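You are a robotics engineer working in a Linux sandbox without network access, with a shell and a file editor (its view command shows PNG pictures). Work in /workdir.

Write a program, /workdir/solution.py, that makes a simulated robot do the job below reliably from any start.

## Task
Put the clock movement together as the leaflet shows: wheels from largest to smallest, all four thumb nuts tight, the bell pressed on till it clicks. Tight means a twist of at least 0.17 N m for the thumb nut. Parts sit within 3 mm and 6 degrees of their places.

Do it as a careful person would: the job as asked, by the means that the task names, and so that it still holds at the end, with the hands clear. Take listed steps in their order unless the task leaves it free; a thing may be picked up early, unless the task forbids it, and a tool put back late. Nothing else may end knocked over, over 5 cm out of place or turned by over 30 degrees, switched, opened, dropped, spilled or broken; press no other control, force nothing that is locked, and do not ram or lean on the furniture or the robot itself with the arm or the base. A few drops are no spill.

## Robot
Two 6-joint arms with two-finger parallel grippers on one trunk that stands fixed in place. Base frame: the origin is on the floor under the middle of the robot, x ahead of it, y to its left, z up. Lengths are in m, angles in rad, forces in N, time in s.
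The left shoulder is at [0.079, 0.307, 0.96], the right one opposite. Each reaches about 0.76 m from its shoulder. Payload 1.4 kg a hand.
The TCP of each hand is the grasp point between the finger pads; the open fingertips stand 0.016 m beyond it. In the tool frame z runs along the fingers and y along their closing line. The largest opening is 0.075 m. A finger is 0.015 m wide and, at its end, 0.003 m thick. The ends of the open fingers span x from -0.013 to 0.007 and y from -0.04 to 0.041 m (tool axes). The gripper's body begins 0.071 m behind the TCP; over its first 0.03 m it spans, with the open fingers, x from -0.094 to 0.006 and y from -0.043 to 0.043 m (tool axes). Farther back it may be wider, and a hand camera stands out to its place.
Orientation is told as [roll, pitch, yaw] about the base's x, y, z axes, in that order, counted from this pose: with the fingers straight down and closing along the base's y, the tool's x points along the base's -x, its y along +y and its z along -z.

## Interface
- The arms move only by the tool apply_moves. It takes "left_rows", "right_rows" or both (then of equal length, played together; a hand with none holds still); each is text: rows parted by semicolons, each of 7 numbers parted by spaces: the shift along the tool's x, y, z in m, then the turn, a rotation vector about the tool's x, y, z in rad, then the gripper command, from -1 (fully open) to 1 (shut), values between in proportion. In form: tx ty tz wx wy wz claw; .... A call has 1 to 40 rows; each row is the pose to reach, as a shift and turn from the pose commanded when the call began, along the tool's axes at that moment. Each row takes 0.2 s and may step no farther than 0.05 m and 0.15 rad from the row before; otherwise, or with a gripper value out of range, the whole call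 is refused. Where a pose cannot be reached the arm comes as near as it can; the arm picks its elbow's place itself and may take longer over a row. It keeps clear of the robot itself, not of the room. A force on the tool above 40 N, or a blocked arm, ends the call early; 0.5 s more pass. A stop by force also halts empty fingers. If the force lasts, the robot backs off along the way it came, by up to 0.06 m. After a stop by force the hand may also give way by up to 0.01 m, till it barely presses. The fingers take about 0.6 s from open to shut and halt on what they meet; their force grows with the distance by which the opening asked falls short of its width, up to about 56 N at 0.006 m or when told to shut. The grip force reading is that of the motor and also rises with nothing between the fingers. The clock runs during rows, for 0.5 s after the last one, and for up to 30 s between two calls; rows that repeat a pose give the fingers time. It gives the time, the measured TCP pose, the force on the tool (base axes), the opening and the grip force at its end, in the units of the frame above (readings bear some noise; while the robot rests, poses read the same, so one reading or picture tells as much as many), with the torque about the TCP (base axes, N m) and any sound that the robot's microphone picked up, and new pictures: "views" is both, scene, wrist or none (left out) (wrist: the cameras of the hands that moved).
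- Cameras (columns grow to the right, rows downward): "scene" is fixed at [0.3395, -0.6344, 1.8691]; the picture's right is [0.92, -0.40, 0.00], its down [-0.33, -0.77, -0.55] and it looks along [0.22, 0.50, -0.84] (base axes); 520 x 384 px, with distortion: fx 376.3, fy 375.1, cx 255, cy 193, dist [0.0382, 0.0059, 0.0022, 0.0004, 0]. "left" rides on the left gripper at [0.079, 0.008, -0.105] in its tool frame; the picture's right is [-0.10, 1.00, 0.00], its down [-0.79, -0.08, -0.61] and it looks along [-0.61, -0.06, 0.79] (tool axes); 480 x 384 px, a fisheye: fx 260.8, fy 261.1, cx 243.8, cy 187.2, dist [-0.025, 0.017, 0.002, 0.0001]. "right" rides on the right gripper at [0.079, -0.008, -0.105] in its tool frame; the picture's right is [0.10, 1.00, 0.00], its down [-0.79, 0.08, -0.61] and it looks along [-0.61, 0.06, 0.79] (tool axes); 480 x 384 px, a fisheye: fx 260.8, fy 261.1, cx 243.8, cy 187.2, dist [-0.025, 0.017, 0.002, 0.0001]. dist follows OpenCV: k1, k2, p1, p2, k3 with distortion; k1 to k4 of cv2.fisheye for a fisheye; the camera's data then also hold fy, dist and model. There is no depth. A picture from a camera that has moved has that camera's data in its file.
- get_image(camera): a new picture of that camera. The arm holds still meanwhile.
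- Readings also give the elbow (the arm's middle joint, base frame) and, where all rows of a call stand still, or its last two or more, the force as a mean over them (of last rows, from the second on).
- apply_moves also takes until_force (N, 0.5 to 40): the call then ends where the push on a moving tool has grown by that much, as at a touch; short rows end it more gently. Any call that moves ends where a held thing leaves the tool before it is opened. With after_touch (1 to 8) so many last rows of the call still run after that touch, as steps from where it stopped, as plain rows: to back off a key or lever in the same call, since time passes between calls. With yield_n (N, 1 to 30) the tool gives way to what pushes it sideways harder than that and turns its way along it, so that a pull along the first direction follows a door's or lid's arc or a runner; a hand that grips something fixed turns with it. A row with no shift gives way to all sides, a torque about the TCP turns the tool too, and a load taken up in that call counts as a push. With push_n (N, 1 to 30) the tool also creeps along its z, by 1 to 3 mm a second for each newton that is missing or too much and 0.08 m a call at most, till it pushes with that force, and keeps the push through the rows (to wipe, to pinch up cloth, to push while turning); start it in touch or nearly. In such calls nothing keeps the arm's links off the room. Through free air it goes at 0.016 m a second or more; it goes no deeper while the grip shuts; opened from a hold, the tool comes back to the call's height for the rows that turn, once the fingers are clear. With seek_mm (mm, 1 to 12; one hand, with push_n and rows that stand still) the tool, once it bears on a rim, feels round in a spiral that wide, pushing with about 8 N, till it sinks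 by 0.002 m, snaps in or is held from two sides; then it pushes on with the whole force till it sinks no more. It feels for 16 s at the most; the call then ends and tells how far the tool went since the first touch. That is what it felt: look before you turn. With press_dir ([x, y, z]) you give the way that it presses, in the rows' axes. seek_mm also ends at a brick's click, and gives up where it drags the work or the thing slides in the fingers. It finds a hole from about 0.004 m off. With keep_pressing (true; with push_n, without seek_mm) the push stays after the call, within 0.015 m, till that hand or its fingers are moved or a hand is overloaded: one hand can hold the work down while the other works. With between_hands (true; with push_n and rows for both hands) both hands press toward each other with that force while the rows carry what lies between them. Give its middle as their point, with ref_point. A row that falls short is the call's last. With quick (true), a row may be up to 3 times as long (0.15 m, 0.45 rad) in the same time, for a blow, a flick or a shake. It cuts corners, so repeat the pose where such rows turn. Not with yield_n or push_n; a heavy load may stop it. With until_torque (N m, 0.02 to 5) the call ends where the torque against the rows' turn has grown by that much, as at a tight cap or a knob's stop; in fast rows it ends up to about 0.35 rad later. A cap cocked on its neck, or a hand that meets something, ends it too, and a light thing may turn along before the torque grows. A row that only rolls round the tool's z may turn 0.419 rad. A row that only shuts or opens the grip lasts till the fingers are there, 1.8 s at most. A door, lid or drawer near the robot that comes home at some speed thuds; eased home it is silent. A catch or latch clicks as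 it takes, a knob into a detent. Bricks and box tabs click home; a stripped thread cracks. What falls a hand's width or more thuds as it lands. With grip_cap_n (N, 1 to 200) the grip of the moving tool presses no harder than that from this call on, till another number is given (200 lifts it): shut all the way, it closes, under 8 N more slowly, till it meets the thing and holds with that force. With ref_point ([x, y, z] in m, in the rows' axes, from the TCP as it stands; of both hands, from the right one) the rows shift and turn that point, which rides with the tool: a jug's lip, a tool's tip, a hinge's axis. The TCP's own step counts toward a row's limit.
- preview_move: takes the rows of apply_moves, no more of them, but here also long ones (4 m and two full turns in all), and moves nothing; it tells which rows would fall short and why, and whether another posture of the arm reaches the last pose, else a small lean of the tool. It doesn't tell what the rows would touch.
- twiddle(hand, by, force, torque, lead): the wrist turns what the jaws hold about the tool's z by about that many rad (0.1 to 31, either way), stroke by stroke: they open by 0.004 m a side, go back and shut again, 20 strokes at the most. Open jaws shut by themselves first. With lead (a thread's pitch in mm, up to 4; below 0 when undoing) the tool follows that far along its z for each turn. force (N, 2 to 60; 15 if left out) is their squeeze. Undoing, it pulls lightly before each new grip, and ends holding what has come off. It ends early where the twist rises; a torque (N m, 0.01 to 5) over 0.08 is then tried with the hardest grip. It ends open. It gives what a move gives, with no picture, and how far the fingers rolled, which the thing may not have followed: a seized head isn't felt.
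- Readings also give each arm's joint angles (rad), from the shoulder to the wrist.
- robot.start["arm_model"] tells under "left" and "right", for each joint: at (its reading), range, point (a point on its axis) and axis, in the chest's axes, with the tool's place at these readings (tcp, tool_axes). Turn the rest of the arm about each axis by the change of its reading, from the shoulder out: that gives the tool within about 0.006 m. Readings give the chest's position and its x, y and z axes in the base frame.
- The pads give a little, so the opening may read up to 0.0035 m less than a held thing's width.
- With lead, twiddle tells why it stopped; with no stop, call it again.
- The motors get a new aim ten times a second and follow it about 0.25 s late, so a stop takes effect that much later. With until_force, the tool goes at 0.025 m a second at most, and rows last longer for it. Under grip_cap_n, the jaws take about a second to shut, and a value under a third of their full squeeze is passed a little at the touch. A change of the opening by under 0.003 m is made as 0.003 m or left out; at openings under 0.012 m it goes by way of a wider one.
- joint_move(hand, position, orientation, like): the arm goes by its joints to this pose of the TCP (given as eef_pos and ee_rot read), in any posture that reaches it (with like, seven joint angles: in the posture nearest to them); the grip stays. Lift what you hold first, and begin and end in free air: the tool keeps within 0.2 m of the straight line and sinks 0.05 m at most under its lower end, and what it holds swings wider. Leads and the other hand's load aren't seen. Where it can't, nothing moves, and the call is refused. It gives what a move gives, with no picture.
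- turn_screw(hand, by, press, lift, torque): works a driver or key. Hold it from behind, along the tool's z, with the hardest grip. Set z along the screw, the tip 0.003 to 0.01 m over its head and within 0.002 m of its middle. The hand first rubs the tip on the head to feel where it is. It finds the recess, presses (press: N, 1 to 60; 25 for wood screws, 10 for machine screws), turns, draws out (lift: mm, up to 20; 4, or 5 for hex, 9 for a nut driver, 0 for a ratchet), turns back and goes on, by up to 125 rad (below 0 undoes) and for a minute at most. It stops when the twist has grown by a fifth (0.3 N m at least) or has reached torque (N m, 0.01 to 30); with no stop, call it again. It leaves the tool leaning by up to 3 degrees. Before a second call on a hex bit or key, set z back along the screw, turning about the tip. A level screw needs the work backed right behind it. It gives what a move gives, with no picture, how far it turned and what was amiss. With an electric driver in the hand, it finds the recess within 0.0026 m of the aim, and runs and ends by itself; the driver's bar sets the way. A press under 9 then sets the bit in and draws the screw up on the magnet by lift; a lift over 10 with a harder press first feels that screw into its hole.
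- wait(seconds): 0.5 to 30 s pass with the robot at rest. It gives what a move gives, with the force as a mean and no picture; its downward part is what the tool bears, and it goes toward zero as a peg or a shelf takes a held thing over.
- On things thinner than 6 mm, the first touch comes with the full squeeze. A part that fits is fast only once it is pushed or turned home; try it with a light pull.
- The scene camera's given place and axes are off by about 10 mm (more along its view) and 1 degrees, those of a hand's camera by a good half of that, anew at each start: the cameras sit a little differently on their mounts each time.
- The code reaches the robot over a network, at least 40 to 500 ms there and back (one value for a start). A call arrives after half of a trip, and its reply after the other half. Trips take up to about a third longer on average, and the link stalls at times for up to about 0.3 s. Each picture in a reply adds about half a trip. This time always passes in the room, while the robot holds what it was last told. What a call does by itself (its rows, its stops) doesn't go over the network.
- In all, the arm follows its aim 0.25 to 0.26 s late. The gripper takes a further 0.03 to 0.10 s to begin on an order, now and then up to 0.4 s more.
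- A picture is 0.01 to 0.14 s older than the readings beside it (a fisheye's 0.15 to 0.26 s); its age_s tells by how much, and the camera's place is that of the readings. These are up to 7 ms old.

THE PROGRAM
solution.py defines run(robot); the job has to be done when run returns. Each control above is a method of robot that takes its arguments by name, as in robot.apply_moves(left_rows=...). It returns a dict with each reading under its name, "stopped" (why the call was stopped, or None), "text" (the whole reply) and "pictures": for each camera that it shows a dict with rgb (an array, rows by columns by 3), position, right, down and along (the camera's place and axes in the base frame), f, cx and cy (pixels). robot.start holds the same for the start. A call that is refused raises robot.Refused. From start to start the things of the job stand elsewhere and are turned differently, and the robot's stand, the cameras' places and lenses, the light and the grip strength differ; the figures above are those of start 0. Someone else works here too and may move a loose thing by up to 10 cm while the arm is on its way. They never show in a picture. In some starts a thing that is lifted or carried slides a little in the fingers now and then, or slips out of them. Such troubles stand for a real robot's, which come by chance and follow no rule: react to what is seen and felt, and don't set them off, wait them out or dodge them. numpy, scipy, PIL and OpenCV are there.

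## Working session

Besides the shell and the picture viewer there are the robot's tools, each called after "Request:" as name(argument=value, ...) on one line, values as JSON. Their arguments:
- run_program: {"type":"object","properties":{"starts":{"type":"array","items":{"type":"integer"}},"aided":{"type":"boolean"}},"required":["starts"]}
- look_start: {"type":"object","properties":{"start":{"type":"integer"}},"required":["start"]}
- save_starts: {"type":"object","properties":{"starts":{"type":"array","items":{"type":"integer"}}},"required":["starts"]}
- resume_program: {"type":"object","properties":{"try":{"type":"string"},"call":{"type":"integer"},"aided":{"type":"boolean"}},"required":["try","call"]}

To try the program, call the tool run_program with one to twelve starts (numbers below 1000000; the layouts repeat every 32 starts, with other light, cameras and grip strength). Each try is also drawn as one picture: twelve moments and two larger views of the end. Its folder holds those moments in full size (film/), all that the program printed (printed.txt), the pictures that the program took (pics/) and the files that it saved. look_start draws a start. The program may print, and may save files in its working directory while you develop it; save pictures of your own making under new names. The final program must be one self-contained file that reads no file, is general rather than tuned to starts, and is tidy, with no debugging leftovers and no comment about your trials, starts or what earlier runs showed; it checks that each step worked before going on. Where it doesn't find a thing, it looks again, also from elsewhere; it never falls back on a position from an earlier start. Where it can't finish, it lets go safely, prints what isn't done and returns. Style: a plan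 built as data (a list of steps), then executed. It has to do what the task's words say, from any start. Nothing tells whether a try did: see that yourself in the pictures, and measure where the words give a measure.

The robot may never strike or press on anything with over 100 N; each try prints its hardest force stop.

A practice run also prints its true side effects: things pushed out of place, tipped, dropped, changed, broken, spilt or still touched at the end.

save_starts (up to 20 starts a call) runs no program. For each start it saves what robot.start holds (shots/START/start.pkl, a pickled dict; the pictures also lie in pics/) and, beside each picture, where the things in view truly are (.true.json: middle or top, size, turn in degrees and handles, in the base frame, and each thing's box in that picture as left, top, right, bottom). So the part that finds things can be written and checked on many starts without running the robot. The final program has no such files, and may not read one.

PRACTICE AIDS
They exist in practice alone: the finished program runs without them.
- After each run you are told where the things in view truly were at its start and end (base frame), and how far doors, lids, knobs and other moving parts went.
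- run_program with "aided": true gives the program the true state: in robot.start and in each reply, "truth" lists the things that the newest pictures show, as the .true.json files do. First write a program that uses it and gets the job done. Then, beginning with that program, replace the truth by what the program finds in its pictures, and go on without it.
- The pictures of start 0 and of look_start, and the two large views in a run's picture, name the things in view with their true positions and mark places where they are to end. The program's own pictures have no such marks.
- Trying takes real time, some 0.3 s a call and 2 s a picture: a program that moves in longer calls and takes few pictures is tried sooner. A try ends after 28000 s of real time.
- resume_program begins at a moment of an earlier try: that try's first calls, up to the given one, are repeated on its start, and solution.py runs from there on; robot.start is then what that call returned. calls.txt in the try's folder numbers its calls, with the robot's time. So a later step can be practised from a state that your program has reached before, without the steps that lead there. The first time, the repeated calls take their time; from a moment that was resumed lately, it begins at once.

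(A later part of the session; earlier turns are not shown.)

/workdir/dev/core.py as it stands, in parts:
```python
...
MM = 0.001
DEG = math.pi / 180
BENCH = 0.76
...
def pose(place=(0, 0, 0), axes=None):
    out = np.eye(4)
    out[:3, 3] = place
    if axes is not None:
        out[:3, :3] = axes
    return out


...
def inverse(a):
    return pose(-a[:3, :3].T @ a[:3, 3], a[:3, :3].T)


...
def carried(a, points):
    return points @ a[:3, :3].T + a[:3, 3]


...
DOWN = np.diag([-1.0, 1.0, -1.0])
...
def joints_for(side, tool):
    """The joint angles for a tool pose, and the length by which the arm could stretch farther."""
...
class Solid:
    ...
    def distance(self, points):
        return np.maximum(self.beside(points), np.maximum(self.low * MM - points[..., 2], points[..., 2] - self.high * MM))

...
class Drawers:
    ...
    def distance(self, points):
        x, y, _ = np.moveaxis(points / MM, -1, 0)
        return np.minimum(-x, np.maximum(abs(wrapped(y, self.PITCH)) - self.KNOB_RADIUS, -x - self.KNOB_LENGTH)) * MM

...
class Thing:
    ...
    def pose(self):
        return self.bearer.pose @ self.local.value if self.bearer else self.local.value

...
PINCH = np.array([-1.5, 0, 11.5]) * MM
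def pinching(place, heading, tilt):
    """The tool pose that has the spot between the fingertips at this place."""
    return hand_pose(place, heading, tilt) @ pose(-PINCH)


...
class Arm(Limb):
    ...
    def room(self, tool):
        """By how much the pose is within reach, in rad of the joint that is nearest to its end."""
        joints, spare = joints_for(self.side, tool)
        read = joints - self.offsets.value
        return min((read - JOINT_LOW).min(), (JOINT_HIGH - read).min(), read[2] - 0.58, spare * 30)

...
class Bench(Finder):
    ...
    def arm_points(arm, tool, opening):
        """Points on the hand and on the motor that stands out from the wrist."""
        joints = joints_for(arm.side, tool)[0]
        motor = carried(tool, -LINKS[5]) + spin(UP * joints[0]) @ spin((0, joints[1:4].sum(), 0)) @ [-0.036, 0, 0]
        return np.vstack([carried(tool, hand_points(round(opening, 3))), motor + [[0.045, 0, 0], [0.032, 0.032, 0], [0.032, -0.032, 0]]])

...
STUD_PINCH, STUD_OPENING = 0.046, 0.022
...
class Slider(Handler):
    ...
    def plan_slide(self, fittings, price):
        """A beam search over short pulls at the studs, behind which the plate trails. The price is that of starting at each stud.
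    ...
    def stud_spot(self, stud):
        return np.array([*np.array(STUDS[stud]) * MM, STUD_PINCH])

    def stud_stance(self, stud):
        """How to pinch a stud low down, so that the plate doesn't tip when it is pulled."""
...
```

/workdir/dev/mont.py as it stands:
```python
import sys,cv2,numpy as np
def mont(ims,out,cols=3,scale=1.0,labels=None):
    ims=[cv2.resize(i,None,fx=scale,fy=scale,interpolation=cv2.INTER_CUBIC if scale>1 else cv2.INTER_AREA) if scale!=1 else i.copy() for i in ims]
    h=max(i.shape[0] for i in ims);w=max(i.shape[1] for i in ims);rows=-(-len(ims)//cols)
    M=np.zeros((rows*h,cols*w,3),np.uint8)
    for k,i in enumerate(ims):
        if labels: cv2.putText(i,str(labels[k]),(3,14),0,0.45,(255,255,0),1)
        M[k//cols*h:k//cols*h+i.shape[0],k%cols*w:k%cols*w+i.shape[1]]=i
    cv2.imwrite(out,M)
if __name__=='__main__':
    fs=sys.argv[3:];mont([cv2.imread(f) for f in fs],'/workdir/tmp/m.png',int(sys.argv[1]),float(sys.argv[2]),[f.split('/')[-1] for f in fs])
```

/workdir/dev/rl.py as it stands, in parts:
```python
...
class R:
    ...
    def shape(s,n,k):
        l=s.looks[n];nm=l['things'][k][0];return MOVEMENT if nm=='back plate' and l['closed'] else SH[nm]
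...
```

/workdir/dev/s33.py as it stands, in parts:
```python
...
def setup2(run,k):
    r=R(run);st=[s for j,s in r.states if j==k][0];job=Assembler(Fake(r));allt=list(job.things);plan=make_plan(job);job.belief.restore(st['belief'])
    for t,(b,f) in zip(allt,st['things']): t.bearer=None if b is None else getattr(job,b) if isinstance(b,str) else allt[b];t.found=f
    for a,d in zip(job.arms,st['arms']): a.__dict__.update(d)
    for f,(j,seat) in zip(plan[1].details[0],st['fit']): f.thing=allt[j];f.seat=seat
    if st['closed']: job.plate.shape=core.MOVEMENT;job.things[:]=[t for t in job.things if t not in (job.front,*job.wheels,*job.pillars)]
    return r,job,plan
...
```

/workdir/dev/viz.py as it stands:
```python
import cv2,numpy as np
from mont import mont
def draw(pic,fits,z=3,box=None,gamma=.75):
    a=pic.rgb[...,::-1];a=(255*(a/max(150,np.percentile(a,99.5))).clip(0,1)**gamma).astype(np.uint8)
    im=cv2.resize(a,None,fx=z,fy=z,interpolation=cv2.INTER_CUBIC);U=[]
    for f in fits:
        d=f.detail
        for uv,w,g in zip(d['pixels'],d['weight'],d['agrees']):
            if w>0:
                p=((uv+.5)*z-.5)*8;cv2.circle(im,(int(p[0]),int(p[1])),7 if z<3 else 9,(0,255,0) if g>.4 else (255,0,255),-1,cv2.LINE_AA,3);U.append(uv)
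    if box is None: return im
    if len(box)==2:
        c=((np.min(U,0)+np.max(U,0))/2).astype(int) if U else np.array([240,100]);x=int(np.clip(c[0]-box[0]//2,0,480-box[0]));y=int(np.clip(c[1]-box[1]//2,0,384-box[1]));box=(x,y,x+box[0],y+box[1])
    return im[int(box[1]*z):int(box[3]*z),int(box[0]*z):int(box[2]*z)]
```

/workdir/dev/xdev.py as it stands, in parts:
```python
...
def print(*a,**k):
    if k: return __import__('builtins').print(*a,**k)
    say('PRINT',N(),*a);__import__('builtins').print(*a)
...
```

```bash
cd /workdir/dev; cat > s43.py <<'E'
from rl import *
import sys
def J(o,side):
    ax=Rotation.from_euler('xyz',o[side+'_ee_rot']).as_matrix()@DOWN
    return joints_for(side,pose(o[side+'_eef_pos'],ax))[0]
def main(nm,a,b):
    r=R(nm);print('==',nm)
    for n in range(a,b+1):
        name,k,o=r.log[n]
        if name!='apply_moves': print(n,name);continue
        s='left' if 'left_rows' in k else 'right';l=r.looks.get(n)
        extra=''
        if l:
            P=l['things'][3][1];pin=carried(l['tool'],PINCH);extra='pinch in plate %s tilt %.0f'%(carried(inverse(P),pin)/MM,math.acos(-l['tool'][2,2])/DEG)
        print(n,len(k[s+'_rows'].split(';')),np.array(o[s+'_eef_pos'])/MM,'J',(J(o,s)/DEG).round(),'F',o[s+'_contact_force'],'op %.0f'%(o[s+'_opening']/MM),extra,[kk+':'+str(v)[:60] for kk,v in o.items() if 'leant' in kk or kk in('stopped',) and v])
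a=sys.argv[1:]
for i in range(0,len(a),3): main('020_start'+a[i],int(a[i+1]),int(a[i+2]))
E
python s43.py 105 489 497 99 512 520 96 478 485 96 186 194 101 360 368
```

```text
== 020_start105
489 23 [485.5  -3.9 865.9] J [36. 56. 47. 67. 17. 65.] F [-4.1, -3.4, -3.1] op 24  []
490 36 [498.2  -8.1 863.2] J [ 33.  60.  41.  70. -15. -76.] F [-1.3, -0.9, -1.0] op 38 pinch in plate [-59.9 -39.3  85.8] tilt 17 []
491 10 [498.4  -7.7 865.5] J [ 33.  60.  40.  71. -15. -75.] F [2.8, 2.5, 1.0] op 38 pinch in plate [-59.3 -40.3  90. ] tilt 17 []
492 5 [498.6  -8.  866.7] J [ 33.  60.  40.  71. -15. -76.] F [-3.7, -1.8, -0.5] op 23  []
493 23 [485.3  -3.4 865.8] J [36. 57. 46. 67. 16. 64.] F [-3.5, -3.8, -1.1] op 23  []
494 36 [500.3  -7.2 868.9] J [ 33.  59.  41.  70. -15. -76.] F [-0.8, -0.6, 0.1] op 37 pinch in plate [-59.  -42.1  92. ] tilt 17 []
495 10 [497.1  -7.8 860.7] J [ 33.  59.  43.  69. -15. -76.] F [4.1, 2.7, -0.1] op 37 pinch in plate [-60.5 -39.   83.3] tilt 17 []
496 10 [498.   -9.7 861.4] J [ 33.  59.  43.  69. -15. -75.] F [-2.6, -0.2, -0.2] op 37 pinch in plate [-60.4 -38.9  84.7] tilt 17 []
497 10 [500.8  -8.4 872. ] J [ 33.  58.  41.  70. -15. -75.] F [0.9, 0.9, 0.3] op 37 pinch in plate [-59.5 -42.2  95.2] tilt 17 []
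== 020_start99
512 1 [487.4   3.1 867.2] J [35. 49. 61. 47.  0.  4.] F [-1.2, -1.1, -1.0] op 24  []
513 3 [487.9   3.5 867.7] J [35. 49. 61. 47.  0.  4.] F [-1.5, -2.2, 0.7] op 35  []
514 7 [487.9   3.1 921.2] J [35. 49. 49. 59.  0.  4.] F [-3.7, -2.5, -1.6] op 35 pinch in plate [ 60.7  40.1 142.9] tilt 21 []
515 13 [475.6 -11.6 939.9] J [ 33.  51.  40.  75. -19. -57.] F [-2.1, -1.2, -1.3] op 40 pinch in plate [ 65.4  22.9 164.7] tilt 23 []
516 12 [492.9  -4.8 885.4] J [ 32.  58.  40.  70. -20. -57.] F [-0.9, 0.0, -0.5] op 40 pinch in plate [ 61.3  39.5 109.9] tilt 23 []
517 10 [494.2  -3.9 862.7] J [ 32.  58.  45.  64. -20. -57.] F [-0.7, 0.3, -0.1] op 40 pinch in plate [60.  40.7 87.3] tilt 23 []
518 10 [494.8  -2.9 869.2] J [ 32.  57.  45.  65. -20. -57.] F [1.1, -0.4, -0.1] op 40 pinch in plate [59.3 41.6 94. ] tilt 23 []
519 10 [494.5  -3.9 870.4] J [ 32.  58.  43.  66. -20. -57.] F [1.2, 0.2, -0.2] op 40 pinch in plate [60.2 40.4 95.5] tilt 23 []
520 10 [492.7  -4.6 862. ] J [ 32.  58.  44.  66. -20. -57.] F [0.9, -0.5, 0.1] op 40 pinch in plate [60.4 38.7 86.1] tilt 23 []
== 020_start96
478 20 [523.2 -41.4 865.2] J [32. 55. 50. 61. 21. 61.] F [2.2, -0.2, -1.4] op 22  []
479 33 [527.6 -52.6 861.4] J [ 26.  57.  47.  63. -19. -60.] F [-2.2, -2.2, -0.4] op 37 pinch in plate [-60.4  40.1  86.9] tilt 23 []
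480 5 [527.6 -52.5 862.4] J [ 26.  57.  46.  63. -19. -60.] F [-2.3, -0.6, -0.2] op 24  []
481 20 [523.3 -41.8 863.6] J [32. 56. 49. 61. 21. 61.] F [-4.4, -2.6, -2.8] op 24  []
482 33 [526.2 -52.3 859.9] J [ 26.  57.  47.  63. -19. -60.] F [-1.5, -0.3, -1.7] op 38 pinch in plate [-60.2  38.4  85.5] tilt 23 []
483 10 [528.5 -52.  866.3] J [ 26.  57.  46.  63. -19. -60.] F [-1.6, -0.3, 0.0] op 38 pinch in plate [-61.   40.9  91.4] tilt 23 []
484 10 [529.  -51.7 865.9] J [ 26.  57.  45.  64. -19. -60.] F [0.1, -0.2, 0.7] op 38 pinch in plate [-61.2  41.6  91.1] tilt 23 []
485 10 [526.1 -52.1 858.6] J [ 26.  57.  47.  63. -19. -60.] F [2.4, 0.7, 0.0] op 38 pinch in plate [-60.2  38.5  83.4] tilt 23 []
== 020_start96
186 3 [ 466.7 -120.7  833.9] J [24. 43. 78. 47.  1.  1.] F [0.5, 1.7, -0.4] op 23  []
187 7 [ 463.5 -121.9  878.6] J [24. 40. 72. 57.  1.  1.] F [-0.3, -0.1, -0.7] op 23 pinch in plate [ 20.7 -12.8 106. ] tilt 7 []
188 11 [531.4  18.2 939.5] J [34. 53. 40. 55.  1.  1.] F [-2.7, -2.6, -1.0] op 34 pinch in plate [-125.3   42.7  164.9] tilt 29 []
189 14 [551.9  37.7 858.7] J [35. 61. 44. 42.  1.  1.] F [2.7, 3.0, 0.6] op 34 pinch in plate [-148.1   61.1   84.5] tilt 30 []
190 11 [550.   35.9 823.3] J [35. 62. 49. 37.  2.  1.] F [-1.6, -1.5, -0.7] op 34 pinch in plate [-146.2   59.2   49.3] tilt 29 []
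191 10 [549.6  35.2 816.3] J [35. 63. 49. 36.  1.  1.] F [-0.6, -0.4, 0.0] op 34 pinch in plate [-144.7   59.    42.3] tilt 28 []
192 10 [549.7  36.  812.3] J [35. 63. 49. 36.  1.  1.] F [-1.5, -1.3, -0.5] op 34 pinch in plate [-145.3   59.2   37.8] tilt 28 []
193 10 [550.9  37.9 817. ] J [35. 63. 48. 37.  1.  1.] F [-0.3, -0.4, -0.1] op 34 pinch in plate [-147.1   60.5   42.5] tilt 29 []
194 10 [550.5  38.1 814.9] J [35. 63. 48. 36.  2.  1.] F [2.9, 2.3, 0.9] op 34 pinch in plate [-148.    59.2   40. ] tilt 29 []
== 020_start101
360 3 [548.  -91.9 837.6] J [23. 45. 76. 28.  0.  3.] F [2.0, 0.7, 0.2] op 25  []
361 7 [545.  -93.1 878.6] J [23. 43. 70. 38.  0.  3.] F [2.0, 0.3, -1.8] op 25 pinch in plate [58.9 36.9 97.2] tilt 23 []
362 14 [431.7 129.6 950.5] J [49. 52. 39. 56.  0.  4.] F [-3.3, -2.8, -1.4] op 36 pinch in plate [-169.9  116.3  168.5] tilt 27 []
363 14 [448.7 151.4 863.2] J [49. 61. 42. 44.  0.  4.] F [-0.1, -0.5, 0.0] op 36 pinch in plate [-173.5  142.2   80.4] tilt 27 []
364 11 [446.3 146.6 822.7] J [49. 62. 48. 38.  1.  4.] F [1.0, 1.1, 1.3] op 36 pinch in plate [-172.6  136.6   39.7] tilt 25 []
365 10 [449.  147.4 819.2] J [49. 63. 49. 37.  0.  4.] F [-0.4, -0.4, -0.4] op 36 pinch in plate [-171.1  139.2   36.4] tilt 26 []
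366 10 [448.2 147.4 819.2] J [49. 63. 49. 37.  0.  4.] F [0.2, 0.5, -0.3] op 36 pinch in plate [-171.7  138.5   36.2] tilt 26 []
367 10 [449.7 150.2 824.4] J [49. 63. 48. 37.  0.  4.] F [-2.6, -2.7, -0.4] op 36 pinch in plate [-172.3  141.9   41.9] tilt 26 []
368 10 [448.6 148.5 816.2] J [49. 63. 48. 37.  0.  4.] F [-0.5, -0.3, -0.6] op 36 pinch in plate [-172.1  139.5   33.4] tilt 26 []
```

```bash
cd /workdir/runs; for k in 123 125; do awk '/STEP 0/,/STEP 2/' 020_start$k/log.txt | grep -v "look " | cut -c1-200; done; cat ../dev/mock2.py ../dev/s33.py; for k in 96 99 101 104 105 106 114 116 119 124; do echo $k; grep -E "slideplan" 020_start$k/log.txt | sed -n '1p;$p' | cut -c1-170; done
```

```text
STEP 0 0 t0 real0 find the parts
  stock 20 cc[ 691 -179] bb[474  88] prr[ 404 -319] bpl[617 -59] fpp[ 429 -312] tnn[ 541 -360] tnn[ 491 -179] tnn[ 516 -528] tnn[ 597 -293] bb[ 581 -440]
STEP 1 20 t52 real349 bring the back plate within reach
  slideplan 20 [9.  inf 7.2 6.6] 94 330303333333 [617.4 -59.5 -93.3] ([0.614, -0.059, 0.803], -93.0)
   centre 28 [-0.4  0.4  0.8]
  slideplan 29 [2.5 2.5 2.5 0. ] 89 303003333333 [618.1 -59.4 -93.4] ([0.614, -0.059, 0.803], -93.0)
  pulled 31 True right t20 take20 give0 c3.0 [ 8.8 10.7  0.1] F [ 4.9  3.4 -0.7] 0
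  slideplan 31 [2.5 2.5 2.5 0. ] 89 3033003333333 [617.8 -59.5 -93. ] ([0.614, -0.059, 0.803], -93.0)
  pulled 33 True right t20 take20 give0 c3.0 [ 8.4 10.9  0.2] F [ 6.6  6.4 -2.1] 0
  slideplan 33 [2.5 2.5 2.5 0. ] 89 303003333333 [617.9 -59.9 -93.3] ([0.614, -0.059, 0.803], -93.0)
  pulled 35 True right t20 take20 give0 c3.0 [6.9 8.6 0.7] F [ 1.2  5.1 -1.7] 0
  slideplan 35 [2.5 2.5 2.5 0. ] 88 30303333333 [616.5 -61.7 -92.9] ([0.612, -0.06, 0.803], -93.0)
  pulled 37 True right t20 take20 give0 c3.0 [3.1 5.1 0.1] F [ 6.8  6.5 -3.3] 0
  slideplan 37 [2.5 2.5 2.5 0. ] 215  [610.8 -66.5 -91.9] ([0.606, -0.066, 0.803], -91.0)
  slideplan 40 [4.6 inf 2.9 2.6] 215  [610.7 -66.4 -91.7] ([0.606, -0.066, 0.803], -91.0)
STEP 2 40 t130 real447 share out the pillars and the nuts
STEP 0 0 t0 real0 find the parts
  stock 20 cc[676 -70] bb[426 176] prr[ 421 -130] bpl[600 119] fpp[ 424 -146] tnn[ 381 -352] tnn[ 385 -252] tnn[ 428 -326] tnn[ 495 -295] bb[ 526 -132]
STEP 1 20 t56 real357 bring the back plate within reach
  slideplan 20 [10.1  7.9  6.5  6.7] 75 2222211111122221111122 [600.3 119.4 -85.8] ([0.614, 0.112, 0.803], -87.0)
   centre 29 [-0.8 -1.2  0.6]
  slideplan 30 [2.5 2.5 0.  2.5] 70 2222111112222211111112 [600.  118.9 -85.9] ([0.614, 0.112, 0.803], -87.0)
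  pulled 36 True left t17 take-14 give0 c2.5 [  8.2 -10.9   0.6] F [ 4.9 -7.3  0.7] 0
  slideplan 36 [2.5 2.5 0.  2.5] 74 222211122 [580.1 136.2 -96.3] ([0.593, 0.128, 0.803], -97.0)
  pulled 42 True left t17 take-14 give0 c2.5 [-13.   -1.6   1.2] F [-2.3 -5.4 -0.9] 0
  slideplan 42 [2.5 2.5 0.  2.5] 73 111222 [ 564.4  152.5 -102.4] ([0.577, 0.145, 0.803], -103.0)
  slideplan 45 [3.  2.9 2.5 2.5] 74 111222 [ 563.3  153.4 -102.5] ([0.577, 0.145, 0.803], -103.0)
   centre 52 [ 0.6 -0.7 -0. ]
  slideplan 53 [2.5 0.  2.5 2.5] 71 111222 [ 563.2  153.1 -102.6] ([0.577, 0.145, 0.803], -103.0)
  pulled 56 False left t26 take0 give0 c4.7 [ 10.2 -33.9   0.2] F [-2.6 -2.6  0.6] 0
  slideplan 59 [3.  2.9 2.5 2.5] 73 111222 [ 564.1  155.3 -101.7] ([0.577, 0.147, 0.803], -102.0)
   centre 68 [-0.2  0.8 -0.5]
  slideplan 69 [2.5 0.  2.5 2.5] 70 111222 [ 563.2  154.4 -101.5] ([0.577, 0.147, 0.803], -102.0)
  pulled 71 False left t26 take0 give0 c4.7 [  0.9 -36.1  -0.1] F [ 4.7 -4.8  0. ] 0
  slideplan 74 [3.  2.8 2.5 2.5] 73 111222 [ 563.8  156.2 -101.3] ([0.577, 0.147, 0.803], -102.0)
   centre 82 [-0.   0.6  1.3]
  slideplan 83 [2.5 0.  2.5 2.5] 70 111222 [ 563.3  154.7 -101.3] ([0.577, 0.147, 0.803], -102.0)
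  pulled 84 False left t26 take1 give0 c4.2 [  0.3 -36.4   0.7] F [ 3.2 -2.3  2.4] 0
  slideplan 87 [4.  3.8 3.5 3.5] 74 111222 [ 563.3  154.7 -101.3] ([0.577, 0.147, 0.803], -102.0)
   centre 94 [1.2 0.3 1.2]
  slideplan 95 [2.5 0.  2.5 2.5] 70 111222 [ 563.3  154.7 -101.2] ([0.577, 0.147, 0.803], -102.0)
  pulled 96 False left t26 take0 give0 c4.2 [  0.3 -37.6  -0.1] F [ 4.1 -3.2  1. ] 0
  slideplan 99 [5.  4.8 4.5 4.5] 75 111222 [ 563.3  154.7 -101.2] ([0.577, 0.147, 0.803], -102.0)
   centre 106 [ 0.3 -0.1  1.1]
  slideplan 107 [2.5 0.  2.5 2.5] 70 11122 [ 563.4  154.8 -101.2] ([0.577, 0.147, 0.803], -102.0)
  pulled 108 False left t26 take0 give0 c4.2 [  0.3 -37.6   0.7] F [ 2.2 -2.   1.9] 0
  slideplan 111 [6.  5.8 5.5 5.5] 76 11122 [ 563.4  154.8 -101.2] ([0.577, 0.147, 0.803], -102.0)
   centre 118 [-1.1  0.2  0. ]
  slideplan 119 [2.5 0.  2.5 2.5] 70 111222 [ 563.4  154.8 -101.2] ([0.577, 0.147, 0.803], -102.0)
  pulled 120 False left t26 take0 give0 c4.2 [ -1.1 -37.7   0.4] F [ 3.8 -2.2  1.8] 0
STEP 2 123 t372 real762 share out the pillars and the nuts
from mock import *
def dry(k):
    W=world(k,Assembler);plan=make_plan(W);F=plan[1].details[0];out=[]
    for price in (6,2,2):
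        st=[W.stud_stance(s) for s in range(4)];W.plan_slide(F,[price+.2*s.cost for s in st]);c,path=W.debug
        if not path: break
        out.append('drag%d%s%.0f'%(len(path),st[path[0][0]].arm.side[0],st[path[0][0]].tilt/DEG));W.plate.put(None,final(W,path),spread(1,1,1,1))
    W.far_ones_first(*plan[2].details);S=lambda s:'%s%.0f'%(s.arm.side[0].upper(),s.tilt/DEG) if s.arm else 'NONE'
    for f in F:
        th=f.thing;goal=W.plate.pose@f.seat;direct=lambda:cheapest(W.stance(a,th,th.pose,goal,f.top,f.care) for a in W.arms);s=direct();t=''
        if s.cost>2*RELAY_COST:
            c,there,stop=W.relay(th,goal,f.top,f.care)
            if c<s.cost: th.put(None,stop,spread(1,1,1,1));t=S(there)+'>';s=direct()
        t+=S(s)+('!' if s.cost>tilt_cost(s.tilt)+5 else '');th.put(W.plate,f.seat,spread(1,1,1,1))
        if th is W.front: W.plate.shape=MOVEMENT;W.things[:]=[x for x in W.things if x not in (W.front,*W.wheels,*W.pillars)];t='| '+t+' |'
        if th.shape is NUT:
            try: s=W.turning_stance(th);t+='(%s/%.0f)'%(S(s),(s.take-s.give)/DEG)
            except Trouble: t+='(NONE)'
            th.put(W.plate,shifted(f.seat,-UP*.006),spread(1,1,1,1))
        out.append(t)
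    return ' '.join(out)
for k in map(int,sys.argv[1:]):
    t0=time.time();print(k,dry(k),'t%.0f'%(time.time()-t0),flush=True)
from rp import *
def state(run,k,which=0):
    r=R(run);st=[s for j,s in r.states if j==k][which];job=setup(r,st);allt=None
    return r,st,job
def setup2(run,k):
    r=R(run);st=[s for j,s in r.states if j==k][0];job=Assembler(Fake(r));allt=list(job.things);plan=make_plan(job);job.belief.restore(st['belief'])
    for t,(b,f) in zip(allt,st['things']): t.bearer=None if b is None else getattr(job,b) if isinstance(b,str) else allt[b];t.found=f
    for a,d in zip(job.arms,st['arms']): a.__dict__.update(d)
    for f,(j,seat) in zip(plan[1].details[0],st['fit']): f.thing=allt[j];f.seat=seat
    if st['closed']: job.plate.shape=core.MOVEMENT;job.things[:]=[t for t in job.things if t not in (job.front,*job.wheels,*job.pillars)]
    return r,job,plan
def why(job,arm,th,place,wider,rise):
    for tilt in np.arange(8,57,6)*DEG:
        s=''
        for turn in np.arange(-40,41,20)*DEG:
            tool=pinching(place+UP*th.pinch,arm.heading_to(place)+turn,tilt);rm=min(arm.room(tool),arm.room(shifted(tool,UP*rise)))
            pts=job.arm_points(arm,tool,th.width+wider);G={'bench':pts[:,2].min()-BENCH+.003}
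            for t in job.things:
                if t.known and t is not th:
                    near=pts[pts[:,2]<BENCH+.13] if t is not job.chest else pts
                    G[t.name]=min(G.get(t.name,9),t.shape.distance(carried(inverse(t.pose),near)).min()-.006*(t is job.chest))
            m=min(G,key=G.get);s+='  %5.2f %3.0f%-6s'%(rm,G[m]/MM,m[:6])
        if ' 0.' in s or '-0.0' in s: print('   t%2.0f'%(tilt/DEG),s)
if __name__=='__main__':
  for run,k in (('020_start124',12),('020_start106',12),('020_start105',15)):
    r,job,plan=setup2(run,k);f=plan[k].details[0];th=f.thing;goal=job.plate.pose@f.seat
    print(run,th.place/MM,'goal',goal[:3,3]/MM,'chest',job.chest.place/MM,'offs',job.right.offsets.value/DEG,'d %.0f'%(job.right.distance_to(th.place)/MM))
    why(job,job.right,th,th.place,.02,.036)
    for a in job.arms: print('  goal',a.side,'%.0f'%(a.distance_to(goal[:3,3])/MM),[int(t/DEG+.5) for t in TILTS if job.giving(a,th,goal,f.top,t)[0]<math.inf])
    print('  free',len(job.free_poses(th)),job.relay(th,goal,f.top,f.care)[0])
96
  slideplan 20 [6.5 6.5 6.5 6.5] 63  [ 470.9 -108.3  -96.9] ([0.481, -0.107, 0.803], -97.0)
  slideplan 20 [6.5 6.5 6.5 6.5] 63  [ 470.9 -108.3  -96.9] ([0.481, -0.107, 0.803], -97.0)
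99
  slideplan 20 [6.6 6.5 6.5 6.5] 49 333333333 [507.1  97.4 -92.7] ([0.516, 0.1, 0.803], -92.0)
  slideplan 52 [2.5 2.5 2.5 2.5] 45  [445.3  55.3 -86.3] ([0.454, 0.059, 0.803], -86.0)
101
  slideplan 20 [7.4 7.6 6.5 6.5] 46 22222223311111 [511.3 -93.4 -87.8] ([0.534, -0.088, 0.803], -87.0)
  slideplan 138 [0.  2.5 2.5 2.5] 33 01111112222 [464.3 -93.8 -46.1] ([0.485, -0.087, 0.803], -45.0)
104
  slideplan 20 [6.5 6.5 6.5 6.5] 40 000000 [ 448.    34.4 -147.3] ([0.467, 0.027, 0.803], -149.0)
  slideplan 48 [2.5 2.5 2.5 2.5] 33  [ 398.5    7.7 -173.6] ([0.417, 0.003, 0.803], -175.0)
105
  slideplan 20 [6.9 6.5 6.7 8.3] 48 11111111111111111111 [583.9  73.6  19.8] ([0.594, 0.082, 0.803], 21.0)
  slideplan 130 [3.5 3.5 3.5 3.5] 37  [438.6  31.5  93.9] ([0.45, 0.038, 0.803], 96.0)
106
  slideplan 20 [6.5 8.3 7.5 6.5] 69 3333111111111000000110 [ 567.1   11.6 -170.4] ([0.571, 0.012, 0.803], -171.0)
  slideplan 161 [2.5 2.5 2.5 0. ] 57 33311111000 [528.1   4.7 107.8] ([0.531, 0.005, 0.803], 108.0)
114
  slideplan 20 [6.5 8.5 6.5 6.5] 36 3333333333333 [ 533.3   29.7 -131.5] ([0.53, 0.025, 0.803], -133.0)
  slideplan 62 [2.5 2.5 2.5 2.5] 29  [ 389.7   70.8 -140.3] ([0.383, 0.075, 0.803], -141.0)
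116
  slideplan 20 [ 6.8  inf 10.3  6.9] 54 0000000000000011111000 [ 628.9  -20.6 -168.8] ([0.643, -0.003, 0.803], -167.0)
  slideplan 90 [2.5 2.6 2.5 2.5] 50  [ 462.9    9.1 -176.1] ([0.474, 0.02, 0.803], -174.0)
119
  slideplan 20 [6.5 6.5 6.5 6.5] 27  [383.   -2.  -97.9] ([0.387, -0.006, 0.803], -98.0)
  slideplan 20 [6.5 6.5 6.5 6.5] 27  [383.   -2.  -97.9] ([0.387, -0.006, 0.803], -98.0)
124
  slideplan 20 [6.8 9.4 9.5 6.7] 55 0000000000002200201111 [616.6  21.3 173.6] ([0.618, 0.015, 0.803], 173.0)
  slideplan 77 [2.5 2.6 2.5 2.5] 46  [465.1  25.6 177.1] ([0.464, 0.018, 0.803], 177.0)
```

```bash
cd /workdir/dev; cat mock.py; cat > s44.py <<'E'
from s33 import *
r,job,plan=setup2('020_start125',2)
s=job.stud_stance(1);arm=s.arm;spot=carried(job.plate.pose,job.stud_spot(1));print(spot,arm.side,s.tilt/DEG,s.take/DEG)
stud,spots=job.plan_slide(plan[1].details[0],[2.5,0,2.5,2.5]);print(stud,np.array(spots)/MM)
for p in [spot]+spots:
    tool=pinching(p,s.take,s.tilt);pts=job.arm_points(arm,tool,STUD_OPENING);G={}
    for t in job.things:
        if t.known and t is not job.plate:
            near=pts[pts[:,2]<BENCH+.13] if t is not job.chest else pts
            G[t.name]=min(G.get(t.name,9),t.shape.distance(carried(inverse(t.pose),near)).min()-.006*(t is job.chest))
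    m=min(G,key=G.get);print(p/MM,'%.2f'%arm.room(tool),m,G[m]/MM)
E
python s44.py; ls ../runs/020_start125/film | head -20
```

```text
import pickle,sys,time
from core import *
from lay import layout
from s13 import truth,NM
np.set_printoptions(precision=2,suppress=True,linewidth=200)
class R: start=pickle.load(open('../shots/0/start.pkl','rb'))
def rests():
    out={}
    for k in range(32):
        T=layout(k);r=[t for t in T if t['name']=='plate rest'];F=[t for t in T if t['name']=='clock front plate'][0]
        out[k]=(r[0]['centre'][:2],r[0]['yaw']) if r else (F['centre'][:2],90) if F['foot_top_z'][0]>.765 else None
    return out
RESTS=rests()
def world(k,cls):
    W=cls(R);T=truth(k);used=[]
    for th in W.things:
        if th in (W.chest,W.rest) or th.bearer: continue
        t=[t for t in T if t['name']==NM.get(th.name,th.name) and id(t) not in used][0];used.append(id(t))
        th.put(None,upright(*t['centre'][:2],t['foot_top_z'][0] if th is W.front else BENCH,t['yaw']*DEG),spread(1,1,1,1))
    if RESTS[k]: W.rest.put(None,upright(*RESTS[k][0],BENCH,RESTS[k][1]*DEG),spread(1,1,1,1))
    X=max(pickle.load(open('../tmp/chest.pkl','rb'))[k],max(carried(t.pose,t.shape.points)[:,0].max() for t in W.things if t.known)+.025)
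    W.chest.put(None,upright(X,0,BENCH),spread(1,1,1,1));return W
def fittings(W):
    seat=lambda at,z:pose(np.array([*at,z])*MM)
    return ([Fitting(t,seat(a,31),.0335) for t,a in zip(W.wheels,PINS)]+[Fitting(t,seat(a,31),.056) for t,a in zip(W.pillars,STUDS)]+[Fitting(W.front,seat((0,0),73),.0145)]
      +[Fitting(t,seat(a,82),.005) for t,a in zip(W.nuts,STUDS)]+[Fitting(W.bell,seat((0,0),85),.01)])
def final(W,path):
    P=W.plate.pose
    for stud,spot in path:
        s=complex(*carried(P,np.array([*STUDS[stud],0])*MM)[:2]);l=s-complex(*P[:2,3]);t=(l.conjugate()*(spot-s)).imag/(.055**2+abs(l)**2);m=spot-l*np.exp(1j*t);P=upright(m.real,m.imag,BENCH,yaw_of(P)+t)
    return P
if __name__=='__main__':
  for k in map(int,sys.argv[1:]):
    t0=time.time();W=world(k,Slider);F=fittings(W);st=[W.stud_stance(s) for s in range(4)];W.plan_slide(F,[2.5+.2*s.cost for s in st]);c,path=W.debug
    s0=W.strain(np.array([[*W.plate.place[:2],yaw_of(W.plate.pose)]]),F)[0];P=final(W,path)
    d=lambda P:' '.join('/'.join('%.0f'%(100*a.distance_to(carried(P,np.array([*s,0])*MM))) for a in W.arms) for s in STUDS)
    print(k,'X%.2f'%W.chest.place[0],'%.0f->%.0f'%(s0,c),''.join(str(p[0]) for p in path),W.plate.place[:2],P[:2,3],'%.0f'%(wrapped(yaw_of(P)-yaw_of(W.plate.pose))/DEG),d(P),'t%.1f'%(time.time()-t0),flush=True)
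[0.6 0.2 0.8] left 26.0 0.35962887562980256
1 [[607.9 218.8 806. ]
 [606.  232.7 806. ]
 [613.6 244.4 806. ]]
[613.6 206.  805.7] 0.42 chest 7.530381485235887
[607.9 218.8 806. ] 0.50 chest 1.604335006725137
[606.  232.7 806. ] 0.54 chest -12.190176502960476
[613.6 244.4 806. ] 0.48 chest -19.92969614961612
00_0s.png
01_41s.png
02_124s.png
03_177s.png
04_281s.png
05_389s.png
06_599s.png
07_836s.png
08_1032s.png
09_1205s.png
10_1499s.png
11_1697s.png
```

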